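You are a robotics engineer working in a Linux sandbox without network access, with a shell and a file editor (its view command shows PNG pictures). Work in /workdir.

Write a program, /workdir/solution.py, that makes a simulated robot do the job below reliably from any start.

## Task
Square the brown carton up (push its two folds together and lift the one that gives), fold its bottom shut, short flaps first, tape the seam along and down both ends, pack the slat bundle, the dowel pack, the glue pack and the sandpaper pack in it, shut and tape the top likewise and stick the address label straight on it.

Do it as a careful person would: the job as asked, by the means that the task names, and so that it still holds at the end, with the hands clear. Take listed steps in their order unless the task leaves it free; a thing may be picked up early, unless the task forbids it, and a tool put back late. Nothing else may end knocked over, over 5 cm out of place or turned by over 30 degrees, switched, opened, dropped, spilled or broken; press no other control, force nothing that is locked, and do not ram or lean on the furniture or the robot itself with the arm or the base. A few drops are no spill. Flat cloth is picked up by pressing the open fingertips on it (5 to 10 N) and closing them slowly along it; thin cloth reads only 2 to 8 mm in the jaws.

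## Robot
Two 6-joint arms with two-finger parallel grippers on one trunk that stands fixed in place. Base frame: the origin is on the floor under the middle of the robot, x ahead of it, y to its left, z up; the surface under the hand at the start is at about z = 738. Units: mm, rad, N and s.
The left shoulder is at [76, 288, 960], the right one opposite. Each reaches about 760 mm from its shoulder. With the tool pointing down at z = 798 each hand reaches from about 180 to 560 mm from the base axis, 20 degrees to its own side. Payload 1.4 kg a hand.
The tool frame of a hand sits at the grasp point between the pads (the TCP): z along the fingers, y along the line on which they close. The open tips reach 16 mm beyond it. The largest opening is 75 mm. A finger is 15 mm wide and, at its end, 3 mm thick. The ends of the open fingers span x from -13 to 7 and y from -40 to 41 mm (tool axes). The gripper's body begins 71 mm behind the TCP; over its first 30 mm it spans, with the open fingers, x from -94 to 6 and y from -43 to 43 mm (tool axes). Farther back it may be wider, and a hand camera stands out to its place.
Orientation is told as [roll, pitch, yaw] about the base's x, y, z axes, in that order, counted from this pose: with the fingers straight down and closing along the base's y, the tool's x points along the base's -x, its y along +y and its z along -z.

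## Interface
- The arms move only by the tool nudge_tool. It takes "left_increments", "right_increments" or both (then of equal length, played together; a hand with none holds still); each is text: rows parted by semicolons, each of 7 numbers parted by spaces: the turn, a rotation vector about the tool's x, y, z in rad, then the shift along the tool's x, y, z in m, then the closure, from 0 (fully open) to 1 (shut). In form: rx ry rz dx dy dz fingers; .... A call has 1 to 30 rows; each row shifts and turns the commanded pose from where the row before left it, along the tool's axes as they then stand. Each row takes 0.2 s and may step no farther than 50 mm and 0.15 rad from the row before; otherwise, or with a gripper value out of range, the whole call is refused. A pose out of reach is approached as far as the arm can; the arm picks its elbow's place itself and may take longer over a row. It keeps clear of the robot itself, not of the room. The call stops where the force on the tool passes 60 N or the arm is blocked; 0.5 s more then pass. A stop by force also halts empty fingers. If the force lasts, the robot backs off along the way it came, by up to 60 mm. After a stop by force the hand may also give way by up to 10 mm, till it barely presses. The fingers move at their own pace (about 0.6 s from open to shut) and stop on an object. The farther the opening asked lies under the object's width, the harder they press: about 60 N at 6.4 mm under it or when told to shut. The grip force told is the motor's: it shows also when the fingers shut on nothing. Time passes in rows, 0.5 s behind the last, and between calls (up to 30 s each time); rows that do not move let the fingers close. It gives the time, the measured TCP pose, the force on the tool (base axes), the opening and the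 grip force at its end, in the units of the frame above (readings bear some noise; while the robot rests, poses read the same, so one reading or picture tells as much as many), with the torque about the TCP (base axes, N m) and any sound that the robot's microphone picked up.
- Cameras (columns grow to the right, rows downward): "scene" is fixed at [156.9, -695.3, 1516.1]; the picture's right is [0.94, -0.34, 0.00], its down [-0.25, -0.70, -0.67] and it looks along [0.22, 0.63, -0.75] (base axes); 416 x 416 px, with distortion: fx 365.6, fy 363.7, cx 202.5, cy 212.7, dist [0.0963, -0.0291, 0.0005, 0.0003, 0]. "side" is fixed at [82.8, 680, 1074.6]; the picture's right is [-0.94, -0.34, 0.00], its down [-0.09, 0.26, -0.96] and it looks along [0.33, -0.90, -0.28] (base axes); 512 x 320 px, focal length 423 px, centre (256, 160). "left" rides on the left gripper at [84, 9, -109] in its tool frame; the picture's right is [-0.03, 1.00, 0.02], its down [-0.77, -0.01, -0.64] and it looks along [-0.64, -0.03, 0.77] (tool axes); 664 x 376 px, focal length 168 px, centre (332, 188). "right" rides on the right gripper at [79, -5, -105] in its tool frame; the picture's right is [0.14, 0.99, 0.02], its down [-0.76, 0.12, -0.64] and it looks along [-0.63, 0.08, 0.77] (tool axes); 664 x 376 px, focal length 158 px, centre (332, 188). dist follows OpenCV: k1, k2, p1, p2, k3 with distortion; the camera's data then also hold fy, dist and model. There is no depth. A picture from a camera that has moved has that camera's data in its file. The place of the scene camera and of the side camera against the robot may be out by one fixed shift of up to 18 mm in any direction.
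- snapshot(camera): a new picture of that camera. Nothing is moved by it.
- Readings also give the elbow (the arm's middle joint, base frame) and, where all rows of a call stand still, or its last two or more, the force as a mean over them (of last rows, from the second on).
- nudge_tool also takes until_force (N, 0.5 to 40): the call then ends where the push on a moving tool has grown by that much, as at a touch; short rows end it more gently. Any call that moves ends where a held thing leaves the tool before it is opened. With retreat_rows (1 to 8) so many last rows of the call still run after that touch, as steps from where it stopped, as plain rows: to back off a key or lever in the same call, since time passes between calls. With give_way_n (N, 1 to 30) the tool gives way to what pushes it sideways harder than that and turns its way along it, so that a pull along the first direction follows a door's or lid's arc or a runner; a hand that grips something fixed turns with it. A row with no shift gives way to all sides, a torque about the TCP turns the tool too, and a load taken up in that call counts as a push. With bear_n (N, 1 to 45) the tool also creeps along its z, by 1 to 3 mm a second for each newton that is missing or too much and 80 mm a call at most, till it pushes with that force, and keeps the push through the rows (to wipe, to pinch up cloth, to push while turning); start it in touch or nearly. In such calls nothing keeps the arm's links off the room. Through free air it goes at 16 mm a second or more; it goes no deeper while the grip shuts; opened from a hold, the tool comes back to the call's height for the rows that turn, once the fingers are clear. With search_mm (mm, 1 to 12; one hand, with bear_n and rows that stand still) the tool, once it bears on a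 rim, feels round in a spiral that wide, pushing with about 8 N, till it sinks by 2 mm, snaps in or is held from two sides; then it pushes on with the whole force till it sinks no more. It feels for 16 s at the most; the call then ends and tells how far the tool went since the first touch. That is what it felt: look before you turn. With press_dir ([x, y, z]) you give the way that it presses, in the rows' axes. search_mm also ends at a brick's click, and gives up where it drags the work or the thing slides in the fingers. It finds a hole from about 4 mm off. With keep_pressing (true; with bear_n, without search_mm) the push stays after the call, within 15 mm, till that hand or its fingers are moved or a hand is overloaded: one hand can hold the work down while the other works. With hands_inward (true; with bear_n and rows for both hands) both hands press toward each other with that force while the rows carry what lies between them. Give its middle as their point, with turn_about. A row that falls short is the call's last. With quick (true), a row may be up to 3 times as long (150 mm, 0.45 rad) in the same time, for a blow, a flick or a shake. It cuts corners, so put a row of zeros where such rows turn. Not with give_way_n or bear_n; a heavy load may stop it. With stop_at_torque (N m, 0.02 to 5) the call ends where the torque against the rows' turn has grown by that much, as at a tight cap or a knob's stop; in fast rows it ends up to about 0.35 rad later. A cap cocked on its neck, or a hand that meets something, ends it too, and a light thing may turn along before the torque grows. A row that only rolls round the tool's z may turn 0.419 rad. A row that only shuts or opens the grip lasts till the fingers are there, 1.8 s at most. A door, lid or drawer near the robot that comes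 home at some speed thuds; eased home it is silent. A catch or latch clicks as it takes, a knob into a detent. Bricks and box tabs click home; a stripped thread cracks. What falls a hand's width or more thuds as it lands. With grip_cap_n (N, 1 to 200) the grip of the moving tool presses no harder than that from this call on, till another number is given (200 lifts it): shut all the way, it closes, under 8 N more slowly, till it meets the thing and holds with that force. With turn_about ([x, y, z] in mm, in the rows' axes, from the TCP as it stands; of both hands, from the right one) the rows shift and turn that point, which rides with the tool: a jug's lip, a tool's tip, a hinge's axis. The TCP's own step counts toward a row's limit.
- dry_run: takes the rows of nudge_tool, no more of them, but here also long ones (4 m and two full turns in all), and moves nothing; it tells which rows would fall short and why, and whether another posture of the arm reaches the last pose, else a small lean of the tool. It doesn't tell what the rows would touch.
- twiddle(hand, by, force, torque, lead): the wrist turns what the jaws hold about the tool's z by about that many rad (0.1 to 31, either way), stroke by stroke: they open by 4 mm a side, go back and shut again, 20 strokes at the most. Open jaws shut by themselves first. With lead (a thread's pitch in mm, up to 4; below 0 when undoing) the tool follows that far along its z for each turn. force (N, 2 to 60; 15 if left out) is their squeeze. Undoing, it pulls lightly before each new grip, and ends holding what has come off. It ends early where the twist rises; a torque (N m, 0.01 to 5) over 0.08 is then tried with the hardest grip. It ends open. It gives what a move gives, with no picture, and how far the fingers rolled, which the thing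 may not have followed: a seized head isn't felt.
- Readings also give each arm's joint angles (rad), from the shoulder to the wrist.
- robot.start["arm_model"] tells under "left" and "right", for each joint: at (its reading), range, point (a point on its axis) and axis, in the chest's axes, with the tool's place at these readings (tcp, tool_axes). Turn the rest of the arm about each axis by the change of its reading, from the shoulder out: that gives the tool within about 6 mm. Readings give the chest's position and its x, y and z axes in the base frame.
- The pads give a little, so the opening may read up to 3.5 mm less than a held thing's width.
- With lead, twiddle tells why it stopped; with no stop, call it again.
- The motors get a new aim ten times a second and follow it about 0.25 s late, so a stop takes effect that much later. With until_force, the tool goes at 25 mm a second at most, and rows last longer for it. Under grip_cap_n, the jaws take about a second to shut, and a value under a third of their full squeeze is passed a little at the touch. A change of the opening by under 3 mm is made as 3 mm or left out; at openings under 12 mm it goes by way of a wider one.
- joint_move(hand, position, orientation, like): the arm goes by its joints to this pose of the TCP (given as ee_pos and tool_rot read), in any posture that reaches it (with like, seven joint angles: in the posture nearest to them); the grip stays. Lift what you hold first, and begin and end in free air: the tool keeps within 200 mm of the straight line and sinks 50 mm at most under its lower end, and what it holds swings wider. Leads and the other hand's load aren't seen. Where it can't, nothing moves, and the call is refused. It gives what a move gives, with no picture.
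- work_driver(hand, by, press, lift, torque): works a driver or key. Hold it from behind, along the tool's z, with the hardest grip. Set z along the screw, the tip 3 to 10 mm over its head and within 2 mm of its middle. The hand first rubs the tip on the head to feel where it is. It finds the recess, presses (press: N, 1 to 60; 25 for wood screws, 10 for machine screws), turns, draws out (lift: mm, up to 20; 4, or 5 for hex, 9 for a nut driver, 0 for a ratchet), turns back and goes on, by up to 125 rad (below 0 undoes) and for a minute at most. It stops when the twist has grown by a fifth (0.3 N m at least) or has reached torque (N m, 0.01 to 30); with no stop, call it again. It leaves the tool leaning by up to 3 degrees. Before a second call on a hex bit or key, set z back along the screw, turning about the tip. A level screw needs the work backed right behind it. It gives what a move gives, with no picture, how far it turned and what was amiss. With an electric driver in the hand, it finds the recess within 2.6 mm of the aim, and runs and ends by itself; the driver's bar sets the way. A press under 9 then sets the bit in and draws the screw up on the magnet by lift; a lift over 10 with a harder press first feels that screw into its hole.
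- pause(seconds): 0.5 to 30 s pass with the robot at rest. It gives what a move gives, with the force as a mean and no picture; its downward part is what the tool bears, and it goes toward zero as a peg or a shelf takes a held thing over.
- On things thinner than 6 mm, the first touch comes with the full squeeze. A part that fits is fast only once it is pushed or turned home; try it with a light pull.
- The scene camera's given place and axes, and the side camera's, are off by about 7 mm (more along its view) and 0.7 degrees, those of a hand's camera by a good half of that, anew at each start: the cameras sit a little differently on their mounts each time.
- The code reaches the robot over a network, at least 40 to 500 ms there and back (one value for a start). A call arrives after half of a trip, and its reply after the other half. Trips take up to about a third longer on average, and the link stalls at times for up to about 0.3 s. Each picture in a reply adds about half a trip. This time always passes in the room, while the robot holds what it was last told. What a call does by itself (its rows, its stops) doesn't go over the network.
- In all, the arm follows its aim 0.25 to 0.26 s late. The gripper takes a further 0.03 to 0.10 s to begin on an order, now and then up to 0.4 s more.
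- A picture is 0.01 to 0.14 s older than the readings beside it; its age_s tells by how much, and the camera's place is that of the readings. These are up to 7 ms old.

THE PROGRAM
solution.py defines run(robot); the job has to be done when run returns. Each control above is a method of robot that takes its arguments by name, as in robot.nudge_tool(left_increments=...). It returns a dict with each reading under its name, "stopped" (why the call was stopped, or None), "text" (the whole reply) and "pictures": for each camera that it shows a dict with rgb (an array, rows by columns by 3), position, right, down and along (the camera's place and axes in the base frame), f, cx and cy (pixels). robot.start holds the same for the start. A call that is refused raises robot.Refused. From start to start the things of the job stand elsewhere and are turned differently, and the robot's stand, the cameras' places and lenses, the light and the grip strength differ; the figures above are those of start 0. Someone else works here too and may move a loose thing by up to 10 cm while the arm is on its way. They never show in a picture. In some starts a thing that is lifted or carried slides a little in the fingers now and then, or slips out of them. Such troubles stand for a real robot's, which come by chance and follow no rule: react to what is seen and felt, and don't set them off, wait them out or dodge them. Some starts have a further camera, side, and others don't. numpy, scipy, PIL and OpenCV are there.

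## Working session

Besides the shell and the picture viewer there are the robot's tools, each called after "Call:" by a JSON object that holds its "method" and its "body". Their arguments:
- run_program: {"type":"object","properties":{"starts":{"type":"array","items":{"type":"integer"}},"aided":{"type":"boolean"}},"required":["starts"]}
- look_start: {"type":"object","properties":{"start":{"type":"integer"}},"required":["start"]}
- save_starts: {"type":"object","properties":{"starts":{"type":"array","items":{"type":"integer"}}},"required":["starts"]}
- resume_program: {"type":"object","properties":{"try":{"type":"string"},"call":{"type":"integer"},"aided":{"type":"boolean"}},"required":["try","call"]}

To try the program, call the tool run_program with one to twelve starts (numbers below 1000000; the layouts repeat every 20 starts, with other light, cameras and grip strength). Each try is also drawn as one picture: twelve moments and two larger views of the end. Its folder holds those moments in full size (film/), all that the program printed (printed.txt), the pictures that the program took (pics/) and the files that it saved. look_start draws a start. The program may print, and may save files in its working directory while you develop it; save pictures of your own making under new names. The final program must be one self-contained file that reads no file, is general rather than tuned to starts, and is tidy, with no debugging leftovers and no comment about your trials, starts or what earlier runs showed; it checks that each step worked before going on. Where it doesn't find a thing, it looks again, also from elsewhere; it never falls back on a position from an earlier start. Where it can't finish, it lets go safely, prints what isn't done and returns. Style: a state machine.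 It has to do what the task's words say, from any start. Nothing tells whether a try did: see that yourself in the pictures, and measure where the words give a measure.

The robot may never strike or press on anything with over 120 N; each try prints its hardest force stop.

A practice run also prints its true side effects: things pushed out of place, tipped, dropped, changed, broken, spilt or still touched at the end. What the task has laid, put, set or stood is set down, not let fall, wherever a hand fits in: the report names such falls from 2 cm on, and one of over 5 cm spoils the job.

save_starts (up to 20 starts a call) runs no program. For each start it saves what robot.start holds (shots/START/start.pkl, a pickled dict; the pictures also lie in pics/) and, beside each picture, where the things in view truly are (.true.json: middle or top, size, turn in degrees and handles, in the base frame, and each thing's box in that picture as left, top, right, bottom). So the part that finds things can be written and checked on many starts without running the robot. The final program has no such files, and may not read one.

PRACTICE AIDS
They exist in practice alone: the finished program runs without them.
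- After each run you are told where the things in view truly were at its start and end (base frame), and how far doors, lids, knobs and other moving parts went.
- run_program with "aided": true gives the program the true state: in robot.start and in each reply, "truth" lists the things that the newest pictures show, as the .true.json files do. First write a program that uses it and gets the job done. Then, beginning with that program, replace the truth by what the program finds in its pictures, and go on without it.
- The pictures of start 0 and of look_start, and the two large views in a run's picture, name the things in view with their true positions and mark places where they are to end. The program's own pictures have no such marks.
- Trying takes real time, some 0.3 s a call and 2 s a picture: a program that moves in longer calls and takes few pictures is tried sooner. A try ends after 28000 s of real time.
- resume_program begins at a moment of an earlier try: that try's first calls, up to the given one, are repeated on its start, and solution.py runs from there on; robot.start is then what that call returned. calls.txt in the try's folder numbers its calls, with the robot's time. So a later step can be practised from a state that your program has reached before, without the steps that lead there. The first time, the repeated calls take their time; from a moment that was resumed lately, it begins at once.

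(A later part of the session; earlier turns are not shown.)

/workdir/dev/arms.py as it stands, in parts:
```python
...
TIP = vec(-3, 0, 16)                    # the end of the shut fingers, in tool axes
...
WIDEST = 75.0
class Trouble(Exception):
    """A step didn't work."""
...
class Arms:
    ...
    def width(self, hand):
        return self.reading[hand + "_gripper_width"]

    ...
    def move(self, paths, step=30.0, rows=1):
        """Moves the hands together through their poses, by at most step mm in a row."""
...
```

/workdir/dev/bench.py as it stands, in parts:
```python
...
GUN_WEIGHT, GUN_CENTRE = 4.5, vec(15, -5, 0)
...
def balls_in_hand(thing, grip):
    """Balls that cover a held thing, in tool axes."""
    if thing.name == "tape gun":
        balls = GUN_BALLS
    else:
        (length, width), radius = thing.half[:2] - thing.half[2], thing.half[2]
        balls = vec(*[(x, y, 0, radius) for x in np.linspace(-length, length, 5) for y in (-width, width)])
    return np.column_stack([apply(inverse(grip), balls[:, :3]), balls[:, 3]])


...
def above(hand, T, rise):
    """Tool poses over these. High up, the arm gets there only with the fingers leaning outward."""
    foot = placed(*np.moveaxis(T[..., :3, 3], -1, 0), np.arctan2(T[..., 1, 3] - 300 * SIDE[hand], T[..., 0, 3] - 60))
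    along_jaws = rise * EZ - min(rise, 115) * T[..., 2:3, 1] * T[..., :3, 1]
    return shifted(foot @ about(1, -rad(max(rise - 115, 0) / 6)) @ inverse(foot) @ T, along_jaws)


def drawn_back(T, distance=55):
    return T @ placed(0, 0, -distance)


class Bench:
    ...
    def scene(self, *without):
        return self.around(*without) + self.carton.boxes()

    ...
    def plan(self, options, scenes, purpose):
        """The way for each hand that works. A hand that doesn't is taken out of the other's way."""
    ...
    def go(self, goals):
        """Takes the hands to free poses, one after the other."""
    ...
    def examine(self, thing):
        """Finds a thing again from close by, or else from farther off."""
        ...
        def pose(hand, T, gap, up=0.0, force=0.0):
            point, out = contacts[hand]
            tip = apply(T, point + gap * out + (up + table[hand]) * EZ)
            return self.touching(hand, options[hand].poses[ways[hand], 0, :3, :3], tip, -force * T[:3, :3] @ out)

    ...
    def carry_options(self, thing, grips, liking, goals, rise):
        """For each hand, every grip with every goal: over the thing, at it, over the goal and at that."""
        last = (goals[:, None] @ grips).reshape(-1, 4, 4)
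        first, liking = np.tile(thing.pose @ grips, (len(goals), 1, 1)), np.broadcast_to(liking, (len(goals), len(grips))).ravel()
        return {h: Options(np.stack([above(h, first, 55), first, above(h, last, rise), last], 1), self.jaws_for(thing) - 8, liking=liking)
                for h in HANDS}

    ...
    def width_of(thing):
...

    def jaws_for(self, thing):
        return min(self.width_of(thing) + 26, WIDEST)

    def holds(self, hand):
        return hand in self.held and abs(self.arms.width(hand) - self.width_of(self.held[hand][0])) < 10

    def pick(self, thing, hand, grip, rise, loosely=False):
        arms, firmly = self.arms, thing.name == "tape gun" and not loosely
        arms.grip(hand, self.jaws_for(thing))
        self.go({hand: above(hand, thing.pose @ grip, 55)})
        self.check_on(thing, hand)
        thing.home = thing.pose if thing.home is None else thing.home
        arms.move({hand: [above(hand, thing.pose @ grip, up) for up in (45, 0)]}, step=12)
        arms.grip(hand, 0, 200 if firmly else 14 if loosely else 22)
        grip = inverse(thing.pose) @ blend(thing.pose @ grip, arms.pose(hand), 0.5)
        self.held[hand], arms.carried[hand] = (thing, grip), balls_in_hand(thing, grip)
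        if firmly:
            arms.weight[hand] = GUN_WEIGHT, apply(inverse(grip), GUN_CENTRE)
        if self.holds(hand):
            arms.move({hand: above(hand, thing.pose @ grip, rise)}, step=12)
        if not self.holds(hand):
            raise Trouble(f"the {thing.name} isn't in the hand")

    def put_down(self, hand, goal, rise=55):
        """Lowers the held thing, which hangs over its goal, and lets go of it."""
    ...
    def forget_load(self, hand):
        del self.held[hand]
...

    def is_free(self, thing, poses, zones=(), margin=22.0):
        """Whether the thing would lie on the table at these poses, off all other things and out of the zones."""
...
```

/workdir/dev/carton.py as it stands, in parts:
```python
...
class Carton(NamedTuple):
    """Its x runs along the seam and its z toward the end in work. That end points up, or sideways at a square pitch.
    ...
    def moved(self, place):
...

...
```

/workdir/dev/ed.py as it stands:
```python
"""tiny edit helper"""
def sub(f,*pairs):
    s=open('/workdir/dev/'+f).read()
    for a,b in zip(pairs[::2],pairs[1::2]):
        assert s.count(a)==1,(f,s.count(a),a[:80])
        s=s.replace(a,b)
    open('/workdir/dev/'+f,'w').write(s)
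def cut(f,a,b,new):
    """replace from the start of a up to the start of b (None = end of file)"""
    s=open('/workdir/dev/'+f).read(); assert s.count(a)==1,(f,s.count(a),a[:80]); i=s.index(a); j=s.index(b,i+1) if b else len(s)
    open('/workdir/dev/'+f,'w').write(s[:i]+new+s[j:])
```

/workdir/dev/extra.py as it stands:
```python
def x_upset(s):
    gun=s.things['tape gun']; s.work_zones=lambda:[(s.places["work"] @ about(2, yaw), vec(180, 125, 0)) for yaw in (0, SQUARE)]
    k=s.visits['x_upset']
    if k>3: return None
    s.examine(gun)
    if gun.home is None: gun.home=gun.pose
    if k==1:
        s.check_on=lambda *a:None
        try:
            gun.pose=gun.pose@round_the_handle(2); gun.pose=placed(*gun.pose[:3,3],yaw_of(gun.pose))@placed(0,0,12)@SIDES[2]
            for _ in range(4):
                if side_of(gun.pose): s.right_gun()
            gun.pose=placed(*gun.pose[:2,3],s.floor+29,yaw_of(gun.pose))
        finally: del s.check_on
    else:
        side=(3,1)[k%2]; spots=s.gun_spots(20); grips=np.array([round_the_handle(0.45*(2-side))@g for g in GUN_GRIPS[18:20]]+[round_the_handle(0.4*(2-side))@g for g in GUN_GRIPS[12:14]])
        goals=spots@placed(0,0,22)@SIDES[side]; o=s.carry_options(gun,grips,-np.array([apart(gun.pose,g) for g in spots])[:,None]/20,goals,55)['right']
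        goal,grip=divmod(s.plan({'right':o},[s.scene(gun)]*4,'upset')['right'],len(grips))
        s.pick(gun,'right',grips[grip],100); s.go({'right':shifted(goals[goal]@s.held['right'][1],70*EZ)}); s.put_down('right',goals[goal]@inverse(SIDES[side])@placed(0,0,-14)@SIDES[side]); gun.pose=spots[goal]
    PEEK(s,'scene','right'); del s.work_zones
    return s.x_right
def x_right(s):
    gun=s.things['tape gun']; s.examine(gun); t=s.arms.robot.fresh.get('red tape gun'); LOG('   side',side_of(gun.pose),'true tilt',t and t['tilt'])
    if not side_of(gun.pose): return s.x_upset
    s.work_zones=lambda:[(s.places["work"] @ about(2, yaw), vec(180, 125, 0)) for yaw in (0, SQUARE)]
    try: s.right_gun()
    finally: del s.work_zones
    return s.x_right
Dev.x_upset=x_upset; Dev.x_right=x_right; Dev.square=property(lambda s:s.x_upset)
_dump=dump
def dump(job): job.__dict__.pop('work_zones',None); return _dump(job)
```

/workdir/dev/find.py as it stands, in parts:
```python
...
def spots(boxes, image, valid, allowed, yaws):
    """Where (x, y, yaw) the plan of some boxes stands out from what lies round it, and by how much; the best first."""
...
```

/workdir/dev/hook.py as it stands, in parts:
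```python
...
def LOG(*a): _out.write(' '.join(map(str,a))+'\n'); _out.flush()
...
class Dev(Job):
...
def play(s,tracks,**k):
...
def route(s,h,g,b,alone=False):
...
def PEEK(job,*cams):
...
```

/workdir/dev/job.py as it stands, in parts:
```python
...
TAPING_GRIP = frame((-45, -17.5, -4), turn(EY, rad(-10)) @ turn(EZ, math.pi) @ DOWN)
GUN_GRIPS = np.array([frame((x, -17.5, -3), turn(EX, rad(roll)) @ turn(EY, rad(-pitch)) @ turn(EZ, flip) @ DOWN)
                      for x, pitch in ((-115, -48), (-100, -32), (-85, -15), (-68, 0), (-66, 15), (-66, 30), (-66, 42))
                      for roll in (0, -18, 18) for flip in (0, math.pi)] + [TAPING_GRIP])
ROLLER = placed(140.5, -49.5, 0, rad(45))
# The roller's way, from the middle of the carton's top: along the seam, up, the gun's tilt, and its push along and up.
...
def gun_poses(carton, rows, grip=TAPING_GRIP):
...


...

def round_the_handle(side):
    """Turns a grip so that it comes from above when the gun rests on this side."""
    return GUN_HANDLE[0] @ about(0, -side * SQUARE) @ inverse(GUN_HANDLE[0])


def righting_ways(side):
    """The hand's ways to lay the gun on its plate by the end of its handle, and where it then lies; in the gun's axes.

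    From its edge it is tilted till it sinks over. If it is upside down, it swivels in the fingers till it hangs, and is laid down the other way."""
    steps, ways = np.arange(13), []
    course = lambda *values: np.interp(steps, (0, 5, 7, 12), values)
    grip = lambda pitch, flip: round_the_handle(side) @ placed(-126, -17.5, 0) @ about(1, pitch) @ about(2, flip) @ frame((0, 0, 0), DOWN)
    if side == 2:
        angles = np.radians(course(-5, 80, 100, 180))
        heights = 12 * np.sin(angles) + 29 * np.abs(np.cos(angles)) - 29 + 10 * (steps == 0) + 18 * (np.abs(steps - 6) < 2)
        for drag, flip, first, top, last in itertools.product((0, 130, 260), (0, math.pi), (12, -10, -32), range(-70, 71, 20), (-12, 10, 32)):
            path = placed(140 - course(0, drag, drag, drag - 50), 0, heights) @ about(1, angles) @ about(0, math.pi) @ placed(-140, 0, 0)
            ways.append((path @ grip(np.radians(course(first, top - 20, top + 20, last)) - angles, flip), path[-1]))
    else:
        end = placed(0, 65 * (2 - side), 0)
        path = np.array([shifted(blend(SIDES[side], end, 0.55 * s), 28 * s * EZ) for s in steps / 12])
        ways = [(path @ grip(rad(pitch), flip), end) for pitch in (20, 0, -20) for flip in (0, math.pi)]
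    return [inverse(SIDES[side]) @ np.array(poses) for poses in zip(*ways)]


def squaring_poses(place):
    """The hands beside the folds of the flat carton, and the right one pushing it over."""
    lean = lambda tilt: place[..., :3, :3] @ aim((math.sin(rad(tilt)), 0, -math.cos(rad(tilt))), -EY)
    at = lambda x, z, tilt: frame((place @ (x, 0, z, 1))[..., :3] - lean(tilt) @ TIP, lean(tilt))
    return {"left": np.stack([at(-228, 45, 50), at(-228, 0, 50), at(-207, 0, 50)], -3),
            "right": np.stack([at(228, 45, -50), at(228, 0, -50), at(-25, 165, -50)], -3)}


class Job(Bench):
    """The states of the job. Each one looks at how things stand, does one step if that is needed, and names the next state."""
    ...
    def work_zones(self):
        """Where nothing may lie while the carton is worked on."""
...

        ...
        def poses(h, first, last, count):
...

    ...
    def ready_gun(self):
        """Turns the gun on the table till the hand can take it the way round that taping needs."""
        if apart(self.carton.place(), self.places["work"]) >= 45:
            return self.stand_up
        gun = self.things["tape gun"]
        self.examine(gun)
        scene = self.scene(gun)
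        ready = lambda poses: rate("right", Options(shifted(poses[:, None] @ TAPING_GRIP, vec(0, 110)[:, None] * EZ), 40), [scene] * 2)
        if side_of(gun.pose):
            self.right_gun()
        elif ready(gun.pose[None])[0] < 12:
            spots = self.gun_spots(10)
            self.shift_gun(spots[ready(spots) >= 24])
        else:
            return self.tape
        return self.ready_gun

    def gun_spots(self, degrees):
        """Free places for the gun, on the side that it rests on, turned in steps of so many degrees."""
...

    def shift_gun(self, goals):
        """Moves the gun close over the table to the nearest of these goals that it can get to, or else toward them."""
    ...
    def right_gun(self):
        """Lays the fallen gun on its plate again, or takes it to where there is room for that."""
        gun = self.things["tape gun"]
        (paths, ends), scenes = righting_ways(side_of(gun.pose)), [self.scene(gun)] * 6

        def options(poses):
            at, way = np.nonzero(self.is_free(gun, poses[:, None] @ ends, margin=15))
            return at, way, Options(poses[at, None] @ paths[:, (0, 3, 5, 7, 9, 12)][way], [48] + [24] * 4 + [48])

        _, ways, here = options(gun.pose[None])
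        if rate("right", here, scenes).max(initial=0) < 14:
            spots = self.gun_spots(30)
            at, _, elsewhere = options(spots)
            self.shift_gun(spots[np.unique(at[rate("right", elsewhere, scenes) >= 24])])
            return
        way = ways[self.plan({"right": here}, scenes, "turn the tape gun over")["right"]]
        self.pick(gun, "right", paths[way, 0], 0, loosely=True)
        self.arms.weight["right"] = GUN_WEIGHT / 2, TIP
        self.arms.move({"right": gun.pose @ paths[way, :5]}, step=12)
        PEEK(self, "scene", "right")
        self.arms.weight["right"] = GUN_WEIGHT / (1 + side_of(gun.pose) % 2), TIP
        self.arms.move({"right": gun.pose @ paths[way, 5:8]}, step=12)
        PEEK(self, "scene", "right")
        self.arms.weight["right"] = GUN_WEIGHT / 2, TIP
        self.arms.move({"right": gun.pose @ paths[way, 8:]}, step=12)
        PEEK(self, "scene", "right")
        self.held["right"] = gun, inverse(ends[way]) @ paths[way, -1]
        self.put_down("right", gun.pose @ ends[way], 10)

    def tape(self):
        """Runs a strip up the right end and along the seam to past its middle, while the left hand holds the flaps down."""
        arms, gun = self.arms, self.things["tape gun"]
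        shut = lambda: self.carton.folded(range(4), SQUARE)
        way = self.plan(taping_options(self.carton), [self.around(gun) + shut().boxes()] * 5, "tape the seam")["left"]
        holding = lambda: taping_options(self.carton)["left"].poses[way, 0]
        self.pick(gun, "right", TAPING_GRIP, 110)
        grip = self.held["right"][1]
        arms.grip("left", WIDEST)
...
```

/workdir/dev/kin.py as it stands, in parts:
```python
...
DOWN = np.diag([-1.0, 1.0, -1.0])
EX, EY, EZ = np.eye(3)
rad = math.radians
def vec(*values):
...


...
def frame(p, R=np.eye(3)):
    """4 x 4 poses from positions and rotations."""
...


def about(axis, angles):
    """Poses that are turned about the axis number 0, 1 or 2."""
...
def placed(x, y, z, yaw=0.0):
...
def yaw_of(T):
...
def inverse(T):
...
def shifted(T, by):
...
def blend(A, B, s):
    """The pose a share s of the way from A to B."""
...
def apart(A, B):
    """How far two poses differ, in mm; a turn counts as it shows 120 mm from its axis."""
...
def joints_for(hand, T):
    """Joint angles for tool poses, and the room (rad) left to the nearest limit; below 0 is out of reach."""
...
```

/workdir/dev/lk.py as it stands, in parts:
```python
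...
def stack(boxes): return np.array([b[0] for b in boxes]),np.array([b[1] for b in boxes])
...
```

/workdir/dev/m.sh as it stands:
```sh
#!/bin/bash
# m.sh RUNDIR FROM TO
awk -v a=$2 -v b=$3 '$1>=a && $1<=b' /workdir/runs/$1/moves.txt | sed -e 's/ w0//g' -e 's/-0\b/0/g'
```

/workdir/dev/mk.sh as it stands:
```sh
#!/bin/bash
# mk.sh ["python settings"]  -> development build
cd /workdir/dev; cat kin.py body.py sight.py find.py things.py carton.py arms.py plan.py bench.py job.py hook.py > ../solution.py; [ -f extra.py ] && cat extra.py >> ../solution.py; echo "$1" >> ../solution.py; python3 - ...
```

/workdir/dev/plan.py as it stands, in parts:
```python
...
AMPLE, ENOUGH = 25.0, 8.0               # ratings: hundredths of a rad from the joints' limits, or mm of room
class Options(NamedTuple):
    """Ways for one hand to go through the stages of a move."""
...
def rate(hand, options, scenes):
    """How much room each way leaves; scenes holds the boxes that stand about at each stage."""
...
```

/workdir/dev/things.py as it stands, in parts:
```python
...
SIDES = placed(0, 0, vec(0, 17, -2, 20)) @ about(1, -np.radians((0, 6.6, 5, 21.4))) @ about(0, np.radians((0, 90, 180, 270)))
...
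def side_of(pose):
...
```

```bash
cd /workdir/runs; for r in 076_start118 076_start6; do sed -n '/== x_upset/,$p' $r/out.txt | grep -E 'plan|peek|side|TROUBLE' | head -7 | cut -c1-150; done; cat ../dev/fv.py | cut -c1-250; ls 076_start118/pics | grep scene | tail -12 | tr '\n' ' '
```

```text
   100 plan move the tape gun 56 r az8 tilt20 cam[9 1 3]
   111 plan turn the tape gun over 26 r az-82 tilt35 cam[-1 8 -6]
     peek 119 axis 90 C(372 2 y-92 p90 s88|0 -1 0 0) TILT 5  [456 432 67] [424 -653 259]
     peek 122 axis 90 C(372 2 y-92 p90 s88|0 -1 0 0) TILT 5  [456 432 67] [410 -542 320]
     peek 126 axis 90 C(259 185 y-69 p90 s88|0 -1 0 -0)  [456 432 67] [383 -265 29]
     peek 132 axis 90 C(258 186 y-69 p90 s88|0 -1 0 -0)  [456 432 67] [365 -259 76]
TROUBLE 144 x_right the tape gun isn't found 26 examine
   100 plan move the tape gun 229 r az-173 tilt27 cam[-9 -1 5]
   111 plan move the tape gun 75 r az87 tilt5 cam[0 10 1]
   122 plan turn the tape gun over 27 r az-63 tilt35 cam[-4 7 -6]
     peek 130 axis 90 C(368 98 y-85 p90 s88|1 -2 0 0)  [533 424 64] [457 -582 255]
     peek 133 axis 90 C(368 98 y-85 p90 s88|1 -2 0 0)  [533 424 64] [406 -482 315]
     peek 137 axis 90 C(358 233 y-101 p90 s88|1 -2 0 0)  [533 424 64] [286 -221 31]
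     peek 143 axis 90 C(358 233 y-101 p90 s88|1 -2 0 0)  [533 424 64] [270 -227 81]
"""fv.py RUN:CALL ...: fit on the look; crops with fit (red) and truth (green)"""
from lk import *
ims=[]; L={}
for a in sys.argv[1:]:
    r,c=a.split(':'); L.setdefault(r,looks(r)); l=[l for l in L[r] if l['call']==int(c)][0]; t=Carton(*(l['truth'] or l['prior'])); vs=views(l)
    f,q=Carton(*l['prior']).fit(vs,*((30,8) if l['who']=='inspect' else (10,0)))
    print(a,np.round(np.degrees(l['prior'][5:10])),np.round(np.degrees(f[5:10])),'q%.2f'%q,'ev',np.round(CARTON_SHAPE.evidence([f,CARTON_SHAPE.settle(t,t.leeway(10),vs)],vs,3.0),1).tolist())
    for v in vs[-2:]: ims.append(crop(v,t.pose()[:3,3],230,[(f.boxes(),(255,0,0))],n=300,text=a[9:]+v.hand[0]))
sheet(ims,4)
149_scene.json 149_scene.png 155_scene.json 155_scene.png 171_scene.json 171_scene.png 190_scene.json 190_scene.png 207_scene.json 207_scene.png 224_scene.json 224_scene.png 
```

```bash
cd /workdir/runs; cat > ../dev/pk.py <<'E'
"""pk.py RUN n0 n1: the n0..n1-th scene peeks with the picture after each"""
import sys,glob,cv2,numpy as np
rows=[]
for r in sys.argv[3:]:
    F=sorted(glob.glob('/workdir/runs/%s/pics/*.png'%r),key=lambda f:int(f.split('/')[-1].split('_')[0])); I=[i for i,f in enumerate(F) if 'scene' in f and '000_' not in f][int(sys.argv[1]):int(sys.argv[2])]
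    rows.append(np.hstack([np.vstack([cv2.resize(cv2.imread(F[i])[110:],(416,306)),cv2.resize(cv2.imread(F[i+1]),(416,236),interpolation=cv2.INTER_AREA)]) for i in I]))
cv2.imwrite('/workdir/pics/z.png',np.vstack(rows))
E
python3 ../dev/pk.py 0 3 076_start118
```

```text
(no output)
```

View /workdir/pics/z.png

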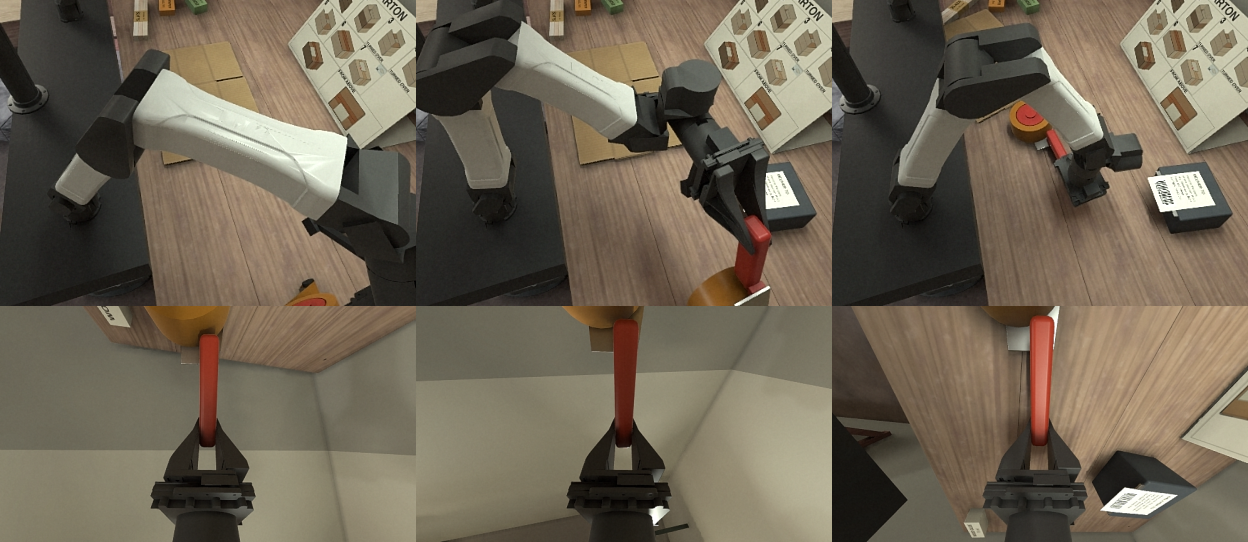

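```bash
cd /workdir/dev && python3 - <<'E'
from ed import *
sub('job.py','np.interp(steps, (0, 5, 7, 12), values)','np.interp(steps, (0, 5, 7, 9, 12), values)',
'course(-5, 80, 100, 180)','course(-5, 80, 100, 128, 180)','+ 18 * (np.abs(steps - 6) < 2)','+ 14 * (np.abs(steps - 6) < 2)',
'course(0, drag, drag, drag - 50)','course(0, drag, drag, drag - 50, drag - 60)',
'course(first, top - 20, top + 20, last)','course(first, top - 25, top + 25, top + 25, last)',
'range(-70, 71, 20), (-12, 10, 32)','range(-70, 71, 20), (-30, -10, 10, 30)',
'''        self.arms.weight["right"] = GUN_WEIGHT / (1 + side_of(gun.pose) % 2), TIP
''','''        self.arms.weight["right"] = GUN_WEIGHT / (1 + side_of(gun.pose) % 2), TIP
''')
sub('bench.py','14 if loosely','11 if loosely')
sub('extra.py','@placed(0,0,12)@SIDES[2]','@placed(0,0,5)@SIDES[2]')
E
grep '== x_upset' ../runs/076_start*/out.txt | head -3; c=$(grep -m1 '== x_upset' ../runs/076_start118/out.txt | awk '{print $4}'); ./mk.sh "RESUME=('/workdir/runs/076_start118',$c,None); TROUBLES=2";  grep -E 'upset|TROUBLE|side' ../runs/076_start6/out.txt | cut -c1-150| tail -8
```

```text
../runs/076_start118/out.txt:== x_upset call 96 t 194 cpu 61
../runs/076_start15/out.txt:== x_upset call 97 t 230 cpu 58
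../runs/076_start15/out.txt:== x_upset call 142 t 338 cpu 74
== x_upset call 96 t 213 cpu 61
   side 0 true tilt 0
== x_upset call 151 t 328 cpu 79
   155 plan upset 24 r az-138 tilt39 cam[4 -9 2]
TROUBLE 161 x_upset the tape gun isn't in the hand 24 pick
== x_upset call 174 t 373 cpu 81
TROUBLE 178 x_upset there is no room to upset -4 plan>plan
== x_upset call 185 t 389 cpu 82
```

```bash
cd /workdir/dev && python3 - <<'E'
from ed import *
cut('extra.py','        side=(3,1)[k%2]','    PEEK(s,','''        scene=s.scene(gun); ready=lambda poses: rate("right", Options(shifted(poses[:, None] @ TAPING_GRIP, vec(0, 110)[:, None] * EZ), 40), [scene] * 2)
        if ready(gun.pose[None])[0]<12: spots=s.gun_spots(10); s.shift_gun(spots[ready(spots)>=24]); s.visits['x_upset']-=1; return s.x_upset
        s.pick(gun,'right',TAPING_GRIP,110); path=s.arms.route('right',shifted(gun_poses(Carton(0,0,s.floor,0).moved(s.places['work']),[(180,-20,45)])[0],(0,-60,-60)),s.scene())
        s.arms.move({'right':path[:int(len(path)*(1,.8,.9)[k%3])]},step=45); s.arms.opening['right']=40
        with contextlib.suppress(Trouble): s.arms.play({'right':[s.arms.command['right']]*4})
        f=s.arms.pose('right')@inverse(TAPING_GRIP); gun.pose=placed(*f[:2,3],gun.pose[2,3],yaw_of(f)); s.forget_load('right')
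''')
sub('extra.py','if k>3','if k>4')
E
./mk.sh "RESUME=('/workdir/runs/076_start118',96,None); TROUBLES=2"; python3 fake.py 18
```

```text
18 == recover call 148 t 194 cpu 5 lim 0 STOP recover
```

Call:
{"method": "resume_program", "body": {"try": "076_start118", "call": 96, "aided": true}}

```text
start 118: the program ran to its end; ended at 368 s after 99 calls; force stops 0; side effects: none; picture: runs/077_start118/film.png
truly, at the start (base frame, mm): brown carton middle [313.0, -82.0, 738.0], turned -69.0 degrees; slat bundle middle [371.0, 151.0, 747.0], turned -11.0 degrees; brown carton inside top [271.0, -98.0, 824.0], turned -69.0 degrees; dowel pack middle [588.0, 211.0, 752.0], turned 19.0 degrees; glue pack middle [579.0, -119.0, 753.0], turned 175.0 degrees; sandpaper pack middle [370.0, 251.0, 748.0], turned -121.0 degrees; address label middle [584.0, -389.0, 811.0], turned -97.0 degrees; brown carton back wall middle [375.0, -240.0, 747.0], turned to 178.0 degrees (shut 90.0, open 0.0); brown carton back top flap middle [462.0, -206.0, 747.0], turned to 0.0 degrees (shut 90.0, open 0.0); brown carton back bottom flap middle [288.0, -274.0, 747.0], turned to 0.0 degrees (shut 90.0, open 0.0); brown carton left wall middle [300.0, -49.0, 744.0], turned to 2.0 degrees (shut 90.0, open 0.0); brown carton front top flap middle [400.0, -48.0, 738.0], turned to 0.0 degrees (shut 90.0, open 0.0); brown carton front bottom flap middle [226.0, -116.0, 738.0], turned to 0.0 degrees (shut 90.0, open 0.0); brown carton left top flap middle [384.0, -16.0, 744.0], turned to 0.0 degrees (shut 90.0, open 0.0); brown carton right bottom flap middle [304.0, -305.0, 741.0], turned to -0.0 degrees (shut 90.0, open 0.0); brown carton left bottom flap middle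 [216.0, -82.0, 744.0], turned to 0.0 degrees (shut 90.0, open 0.0)
truly, at the end (base frame, mm): brown carton middle [383.0, 100.0, 738.0], turned -102.0 degrees; slat bundle middle [260.0, 382.0, 747.0], turned 80.0 degrees; brown carton inside top [339.0, 109.0, 824.0], turned -102.0 degrees; dowel pack middle [461.0, 416.0, 752.0], turned 100.0 degrees; glue pack middle [225.0, -642.0, 753.0], turned 100.0 degrees; sandpaper pack middle [361.0, 440.0, 748.0], turned -100.0 degrees; address label middle [584.0, -389.0, 811.0], turned -97.0 degrees; red tape gun middle [579.0, -259.0, 785.0], turned 159.0 degrees; brown carton back top flap middle [441.0, -85.0, 747.0], turned to 0.0 degrees (shut 90.0, open 0.0); brown carton right top flap middle [430.0, -119.0, 741.0], turned to 0.2 degrees (shut 90.0, open 0.0); brown carton left bottom flap middle [302.0, 153.0, 744.0], turned to 0.1 degrees (shut 90.0, open 0.0); brown carton front bottom flap middle [291.0, 119.0, 738.0], turned to 0.0 degrees (shut 90.0, open 0.0); carton leaflet middle [803.0, -69.0, 868.0], turned -86.0 degrees; label feeder middle [609.0, -393.0, 773.0], turned -97.0 degrees; brown carton left wall middle [390.0, 135.0, 744.0], turned to 2.0 degrees (shut 90.0, open 0.0); brown carton back bottom flap middle [257.0, -47.0, 747.0], turned to 0.0 degrees (shut 90.0, open 0.0)
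truly, parts that move: brown carton back wall turns from 90 (shut) to 0 (open) degrees: 178 at the start, 178 to 178 on the way, 178 at the end; brown carton back top flap turns from 90 (shut) to 0 (open) degrees: 0 at the start, 0 to 0 on the way, 0 at the end; brown carton back bottom flap turns from 90 (shut) to 0 (open) degrees: 0 at the start, 0 to 0 on the way, 0 at the end; brown carton left wall turns from 90 (shut) to 0 (open) degrees: 2 at the start, 2 to 2 on the way, 2 at the end; brown carton front top flap turns from 90 (shut) to 0 (open) degrees: 0 at the start, 0 to 0.1 on the way, 0.1 at the end; brown carton front bottom flap turns from 90 (shut) to 0 (open) degrees: 0 at the start, 0 to 0 on the way, 0 at the end; brown carton left top flap turns from 90 (shut) to 0 (open) degrees: 0 at the start, 0 to 0.1 on the way, 0.1 at the end; brown carton right bottom flap turns from 90 (shut) to 0 (open) degrees: -0 at the start, -0 to 0.2 on the way, 0.2 at the end
x upset: the move ended early: stopped in row 14 (right hand): the held thing left the tool; the commanded pose is now the measured one
x right: there is no room to move the tape gun
x right: there is no room to move the tape gun
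```

```bash
cd /workdir/runs; grep -E 'plan|peek|side|TROUBLE|see ' 077_start118/out.txt | head -22 | cut -c1-150; ../dev/m.sh 077_start118 116 128;  ls 077_start118/pics | grep scene | grep png | tr '\n' ' '; python3 ../dev/pk.py 0 3 077_start118
```

```text
   100 see tape  2 True (327 -495 y8) d0 err [-2 -1 -0] fit 0.83/0.79
   100 plan move the tape gun 52 r az8 tilt20 cam[-9 -1 -3]
   110 plan turn the tape gun over 26 r az-52 tilt40 cam[-5 6 -6]
     peek 118 axis 90 C(372 4 y-93 p90 s88|-0 0 0 0)  [456 432 67] [278 -380 254]
TROUBLE 119 x_upset the move ended early: stopped in row 14 (right hand): the held thing left the tool; the commanded pose is now the measured one 26 
     peek 120 axis 90 C(372 2 y-92 p90 s88|0 -1 0 0) TILT 5  [456 432 67] [356 -473 300]
   133 see tape  2 True (401 -451 y156) d411 err [-5 -2 1] fit 0.83/0.79
   139 see tape  2 True (401 -452 y155) d3 err [-5 -3 -0] fit 0.81/0.79
   139 plan move the tape gun 73 r az155 tilt10 cam[-9 4 2]
   143 see tape  1 True (402 -450 y155) d2 err [-4 -1 -0] fit 0.80/0.79
   157 see tape  2 True (321 -449 y156) d4 err [-6 -1 1] fit 0.82/0.79
   161 see tape  1 True (322 -448 y155) d2 err [-5 -0 0] fit 0.80/0.79
     peek 168 axis 91 C(366 17 y-102 p90 s88|0 0 0 0)  [270 126 225] [512 -281 298]
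   174 see tape  2 False (497 -304 y176) d0 err [-82 -45 17] fit 0.01/0.79
   180 see tape  4 True (575 -263 y159) d292 err [-4 -4 -0] fit 0.54/0.79
   side 3 true tilt 90
TROUBLE 180 x_right there is no room to move the tape gun -2 right_gun>shift_gun>plan>plan
     peek 181 axis 91 C(366 17 y-102 p90 s88|0 0 0 0)  [270 126 225] [499 -440 134]
   194 see tape  2 True (575 -261 y159) d2 err [-4 -2 -0] fit 0.66/0.79
   side 3 true tilt 90
TROUBLE 194 x_right there is no room to move the tape gun -9 right_gun>shift_gun>plan>plan
     peek 195 axis 90 C(366 17 y-101 p90 s88|0 0 0 0)  [268 122 228] [582 -184 164]
116 r [278 -380 254] e[-2 1 -6] F[0 0 -3] w22
119 r [356 -473 300] e[0 0 0] F[1 0 0]
121 l [461 403 111] e[-1 1 -8] F[1 0 0] w63
122 r [337 -451 349] e[0 0 -4] F[-1 0 -1]
123 l [270 126 225] e[4 2 2] F[1 0 2] w63
125 r [410 -195 127] e[0 -2 3] F[0 1 0]
126 r [411 -193 125] e[2 -1 1] F[-1 -1 0]
128 r [361 -489 152] e[3 4 -5] F[1 0 0]
142_scene.png 145_scene.png 197_scene.png 212_scene.png 227_scene.png 
```

View /workdir/pics/z.png

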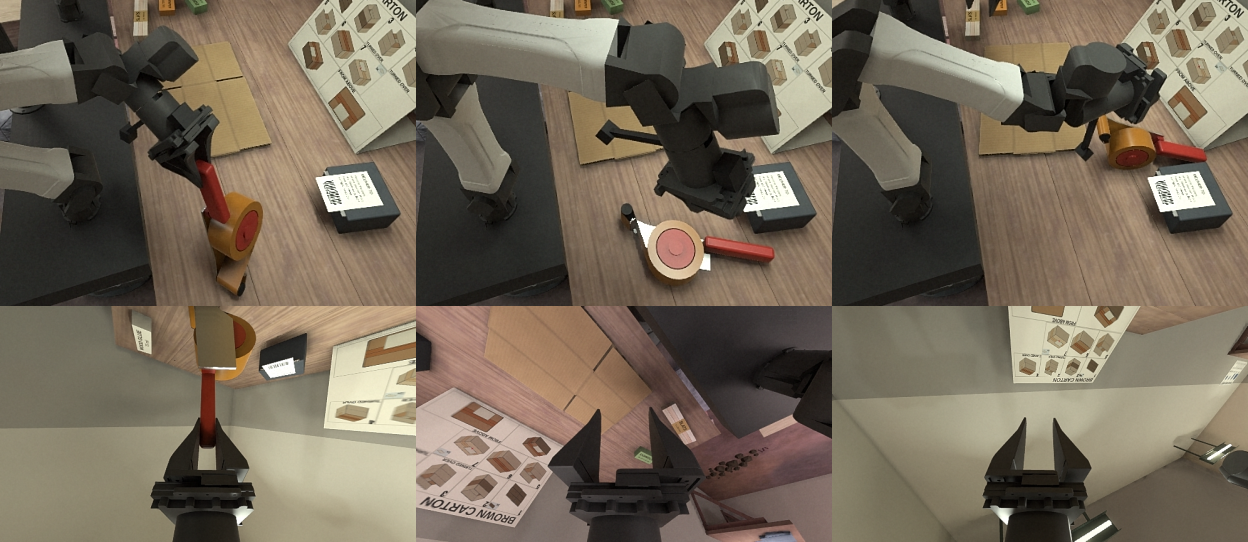

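```bash
cd /workdir/dev && python3 - <<'E'
from ed import *
cut('job.py','GUN_GRIPS = np','ROLLER = ','''GRIPS_ON_HANDLE = [(x, -17.5, -3, pitch) for x, pitch in ((-115, -48), (-100, -32), (-85, -15), (-68, 0), (-66, 15), (-66, 30), (-66, 42))]
GRIPS_ON_ROLL = [(35, 9, 30, pitch) for pitch in range(-60, 61, 20)]
''')
cut('job.py','def round_the_handle(side):','def squaring_poses','''def gun_grips(side, rolls):
    """Grips from above for a gun that rests on this side, and how much each is liked. On its edge it can be taken by its roll too."""
    x, y, up, pitch, roll, flip = np.transpose([(*row, roll, flip) for row in GRIPS_ON_HANDLE + GRIPS_ON_ROLL * (side % 2)
                                                for roll in rolls for flip in (0, math.pi)])
    grips = placed(x, y, 0) @ about(0, np.radians(roll - 90 * side)) @ about(1, -np.radians(pitch)) @ placed(0, 0, up, flip) @ frame((0, 0, 0), DOWN)
    return grips, -np.abs(x + 40) / 4 - np.abs(pitch) / 10 - 0.7 * np.abs(roll)


''')
cut('job.py','''        scene = self.scene(gun)
        ready = lambda''','    def tape(self):','''        if side_of(gun.pose):
            self.right_gun()
        elif self.ease_of(TAPING_GRIP, gun.pose[None])[0] < 12:
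            spots = self.gun_spots(0, 10)
            self.shift_gun(spots[self.ease_of(TAPING_GRIP, spots) >= 24])
        else:
            return self.tape
        return self.ready_gun

    def ease_of(self, grip, poses):
        """How well the gun can be taken with a grip and lifted, at each of these poses."""
        return rate("right", Options(shifted(poses[:, None] @ grip, vec(0, 110)[:, None] * EZ), 40), [self.scene(self.things["tape gun"])] * 2)

    def gun_spots(self, side, degrees, margin=25):
        """Free places for the gun to rest on this side, turned in steps of so many degrees."""
        gun = self.things["tape gun"]
        x, y, yaw = np.transpose(list(itertools.product(range(200, 561, 40), range(-620, -199, 40), np.radians(range(-180, 180, degrees)))))
        spots = placed(x, y, self.floor + gun.half[2], yaw + yaw_of(gun.pose)) @ SIDES[side]
        return spots[self.is_free(gun, spots, self.work_zones(), margin)]

    def shift_gun(self, goals):
        """Moves the gun close over the table to the nearest of these goals that it can get to, or else toward them."""
        gun = self.things["tape gun"]
        if not len(goals):
            raise Trouble("there is no room to turn the tape gun")
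        side = side_of(gun.pose)
        grips, liking = gun_grips(side, (0, -18, 18))
        scenes = [self.scene(gun) + gun_core(gun)] * 2 + [self.scene(gun)] * 2
        nearest = min(goals, key=lambda goal: apart(gun.pose, goal))
        for goals, wanted in ((goals, gun.pose), (self.gun_spots(side, 30), nearest)):
            ways = np.array([[blend(gun.pose, goal, s) for s in np.linspace(0, 1, 9)] for goal in goals])
            clear = self.is_free(gun, ways[:, 1:-1], margin=8).all(1)
            cost = np.array([apart(wanted, goal) / 25 for goal in goals]) * (1 if wanted is gun.pose else 8) + 15 * ~clear
            options = self.carry_options(gun, grips, liking - cost[:, None], goals, 55)["right"]
            if rate("right", options, scenes).max() >= ENOUGH:
                break
        goal, grip = divmod(self.plan({"right": options}, scenes, "move the tape gun")["right"], len(grips))
        rise = 15 if clear[goal] else 100
        self.pick(gun, "right", grips[grip], rise)
        way = shifted(ways[goal] @ self.held["right"][1], rise * EZ)
        if joints_for("right", way)[1].min() > 0.03:
            self.arms.move({"right": way}, step=15)
        else:
            self.go({"right": above("right", goals[goal] @ self.held["right"][1], 55)})
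        self.put_down("right", goals[goal], min(rise, 55))

    def right_gun(self):
        """Gives the fallen gun a quarter turn toward its plate: it is set down so far tilted that it sinks the rest of the way."""
        arms, gun = self.arms, self.things["tape gun"]
        side = side_of(gun.pose)
        after, share = (3, 0.85) if side == 2 else (0, 0.6)
        (grips, liking), spots = gun_grips(side, [0]), self.gun_spots(after, 20, 35)
        goals = spots @ inverse(SIDES[after]) @ frame(23 * EZ, blend(SIDES[side], SIDES[after], share)[:3, :3])
        first, last = np.tile(gun.pose @ grips, (len(goals), 1, 1)), (goals[:, None] @ grips).reshape(-1, 4, 4)
        options = Options(np.stack([above("right", first, 90), first, shifted(last, 70 * EZ), last, drawn_back(last)], 1), self.jaws_for(gun),
                          liking=np.add.outer([-apart(gun.pose, goal) / 60 for goal in goals], liking).ravel())
        scenes = [self.scene(gun) + gun_core(gun)] * 2 + [self.scene(gun)] * 3
        if not len(goals) or rate("right", options, scenes).max() < ENOUGH:
            spots = self.gun_spots(side, 20)
            self.shift_gun(spots[self.ease_of(grips[liking.argmax()], spots) >= 24])
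            return
        goal, grip = divmod(self.plan({"right": options}, scenes, "turn the tape gun over")["right"], len(grips))
        self.pick(gun, "right", grips[grip], 90)
        last = goals[goal] @ self.held["right"][1]
        self.go({"right": shifted(last, 70 * EZ)})
        arms.move({"right": shifted(last, 10 * EZ)}, step=15)
        PEEK(self, "scene", "right")
        self.put_down("right", goals[goal], 10)
        arms.move({"right": drawn_back(last, 70)}, step=10)
        PEEK(self, "scene", "right")
        gun.pose = spots[goal]

''')
sub('job.py','def squaring_poses','''def gun_core(gun):
    """The part of the gun's roll that a hand has to keep off, even while the fingers are about the roll."""
    return [(gun.pose @ placed(35, 9, 0), vec(40, 40, 14))]


def squaring_poses''')
sub('bench.py','def pick(self, thing, hand, grip, rise, loosely=False):','def pick(self, thing, hand, grip, rise):',
'thing.name == "tape gun" and not loosely','thing.name == "tape gun"','200 if firmly else 11 if loosely else 22','200 if firmly else 22',
'''        return min(self.width_of(thing) + 26, WIDEST)
''','''        return WIDEST if side_of(thing.pose) % 2 else min(self.width_of(thing) + 26, WIDEST)
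''',
'''        return hand in self.held and abs(self.arms.width(hand) - self.width_of(self.held[hand][0])) < 10
''','''        thing = self.held[hand][0]
        return -10 < self.arms.width(hand) - self.width_of(thing) < (42 if side_of(thing.pose) % 2 else 10)
''')
open('extra.py','w').write('''
def x_upset(s):
    gun=s.things['tape gun']; k=s.visits['x_upset']
    if k>4: return None
    s.examine(gun)
    if s.ease_of(TAPING_GRIP,gun.pose[None])[0]<12: spots=s.gun_spots(0,10); s.shift_gun(spots[s.ease_of(TAPING_GRIP,spots)>=24]); s.visits['x_upset']-=1; return s.x_upset
    P=np.array([placed(x,y,s.floor+z,rad(yaw))@about(0,rad(sg*(135,90,90,135)[k-1]))@TAPING_GRIP for z in (75,100,130,160,190) for x in range(300,521,30) for y in range(-520,-279,30) for yaw in range(0,360,15) for sg in ((1,-1),(1,),(-1,),(1,-1))[k-1]])
    P=P[s.is_free(gun,P@inverse(TAPING_GRIP),margin=50)]
    sc=rate('right',Options(P[:,None],22,balls_in_hand(gun,TAPING_GRIP),liking=-P[:,2,3]),[s.scene(gun)])
    if sc.max()<8: return s.x_upset
    T=P[sc.argmax()]; s.pick(gun,'right',TAPING_GRIP,110); s.go({'right':shifted(T,40*EZ)}); s.arms.move({'right':T}); s.arms.opening['right']=75
    with contextlib.suppress(Trouble): s.arms.play({'right':[s.arms.command['right']]*4})
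    f=T@inverse(TAPING_GRIP); gun.pose=placed(*f[:2,3],gun.pose[2,3],yaw_of(f))@SIDES[(2,1,3,2)[k-1]*FAKE]; s.forget_load('right'); s.arms.move({'right':drawn_back(T,40)}); LOG('   dropped',k,f[:3,3])
    return s.x_right
def x_right(s):
    gun=s.things['tape gun']; s.examine(gun); t=s.arms.robot.fresh.get('red tape gun'); LOG('   side',side_of(gun.pose),'true tilt',t and t['tilt'])
    if not side_of(gun.pose): return s.x_upset
    s.right_gun()
    return s.x_right
Dev.x_upset=x_upset; Dev.x_right=x_right; Dev.square=property(lambda s:s.x_upset); Dev.work_zones=lambda s:Job.work_zones(s)[:2 if s.visits['x_upset'] else 9]
''')
E
./mk.sh "";  timeout 400 python3 g4.py 073_start118:422 'range(16)' | cut -c1-170; python3 fake.py 18 6;  grep -h -E 'dropped' /tmp/fake/{18,6}/out.txt | cut -c1-60 | tr '\n' ';'
```

```text
1 2 (257 -289 y14) > recover 1s ['2'] TROUBLE 2 ready_gun there is no room to move the tape gun 2 right_gun>shift_gun>plan>plan lim0
2 3 (321 -453 y112) > 0(320 -500 y152) tape 1s ['45'] lim0
3 1 (273 -475 y107) > 0(280 -500 y107) tape 1s ['53'] lim0
0 2 (414 -297 y15) > 3(480 -500 y-65) 0(480 -540 y-65) 0(440 -540 y-95) tape 3s ['48', '52', '92'] lim0
5 2 (327 -541 y-41) > 3(400 -580 y-61) 0(400 -580 y-81) 0(400 -580 y-101) tape 3s ['45', '52', '94'] lim0
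4 2 (272 -341 y-44) > 3(440 -420 y-64) 0(440 -540 y-64) 0(440 -540 y-94) tape 3s ['28', '50', '92'] lim0
7 1 (311 -452 y133) > 0(320 -460 y133) tape 1s ['53'] lim0
6 3 (395 -436 y-47) > 0(400 -540 y-47) 0(400 -540 y-97) tape 2s ['50', '90'] lim0
9 2 (482 -229 y-168) > 3(320 -380 y152) 0(320 -500 y152) tape 2s ['38', '46'] lim0
8 2 (368 -426 y-140) > 3(320 -580 y140) 0(360 -540 y140) 0(320 -460 y140) tape 3s ['36', '42', '85'] lim0
10 3 (508 -485 y117) > 3(480 -380 y77) 0(360 -460 y-143) tape 2s ['54', '42'] lim0
11 1 (285 -380 y36) > 0(280 -420 y-4) 0(280 -460 y26) tape 2s ['42', '65'] lim0
12 2 (298 -434 y-96) > 3(440 -580 y-76) 0(440 -580 y-76) 0(440 -580 y-106) tape 3s ['47', '53', '93'] lim0
13 2 (416 -559 y146) > 3(320 -580 y146) 0(320 -540 y126) 0(280 -500 y126) tape 3s ['40', '42', '91'] lim0
14 3 (474 -430 y72) > 0(480 -540 y-48) 0(480 -500 y-88) tape 2s ['47', '90'] lim0
15 1 (262 -354 y-126) > 0(320 -380 y134) tape 2s ['52'] lim0
18 == x_upset call 125 t 0 cpu 12 lim 0 DONE
6 == x_upset call 161 t 0 cpu 15 lim 0 DONE
   dropped 3 [450 -520 811];   dropped 2 [510 -520 809];   dropped 3 [510 -490 809];
```

```bash
cd /workdir/dev && python3 - <<'E'
from ed import *
import textwrap
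t=open('job.py').read(); f=t[t.index('    def right_gun'):t.index('    def tape(self)')]
sub('extra.py','    s.right_gun()\n','''    if side_of(gun.pose)%2 and not s.visits['w',s.visits['x_upset']] and s.visits['x_upset']!=2: s.visits['w',s.visits['x_upset']]=1; wrong_gun(s)
    else: s.right_gun()
''','(135,90,90,135)','(90,90,90,90)','((1,-1),(1,),(-1,),(1,-1))','((-1,),(1,),(-1,),(1,-1))','(2,1,3,2)','(3,1,3,3)','k>4','k>2')
open('extra.py','a').write(textwrap.dedent(f).replace('right_gun','wrong_gun').replace('(0, 0.6)','(2, 0.6)'))
E
./mk.sh "TROUBLES=2"; python3 fake.py 18 6 15;  grep -h -E 'dropped|side' /tmp/fake/{18,6,15}/out.txt | cut -c1-60 | tr '\n' ';'
```

```text
18 == x_upset call 148 t 0 cpu 11 lim 0 DONE
6 == x_upset call 171 t 0 cpu 14 lim 0 DONE
15 == x_upset call 135 t 0 cpu 9 lim 0 DONE
   dropped 1 [450 -520 811];   side 3 true tilt None;   side 2 true tilt None;   side 3 true tilt None;   side 0 true tilt None;   dropped 1 [510 -490 809];   side 3 true tilt None;   side 2 true tilt None;   side 2 true tilt None;   side 3 true tilt None;   side 0 true tilt None;   dropped 2 [510 -520 809];   side 1 true tilt None;   side 0 true tilt None;   dropped 1 [360 -520 901];   side 3 true tilt None;   side 2 true tilt None;   side 3 true tilt None;   side 0 true tilt None;
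```

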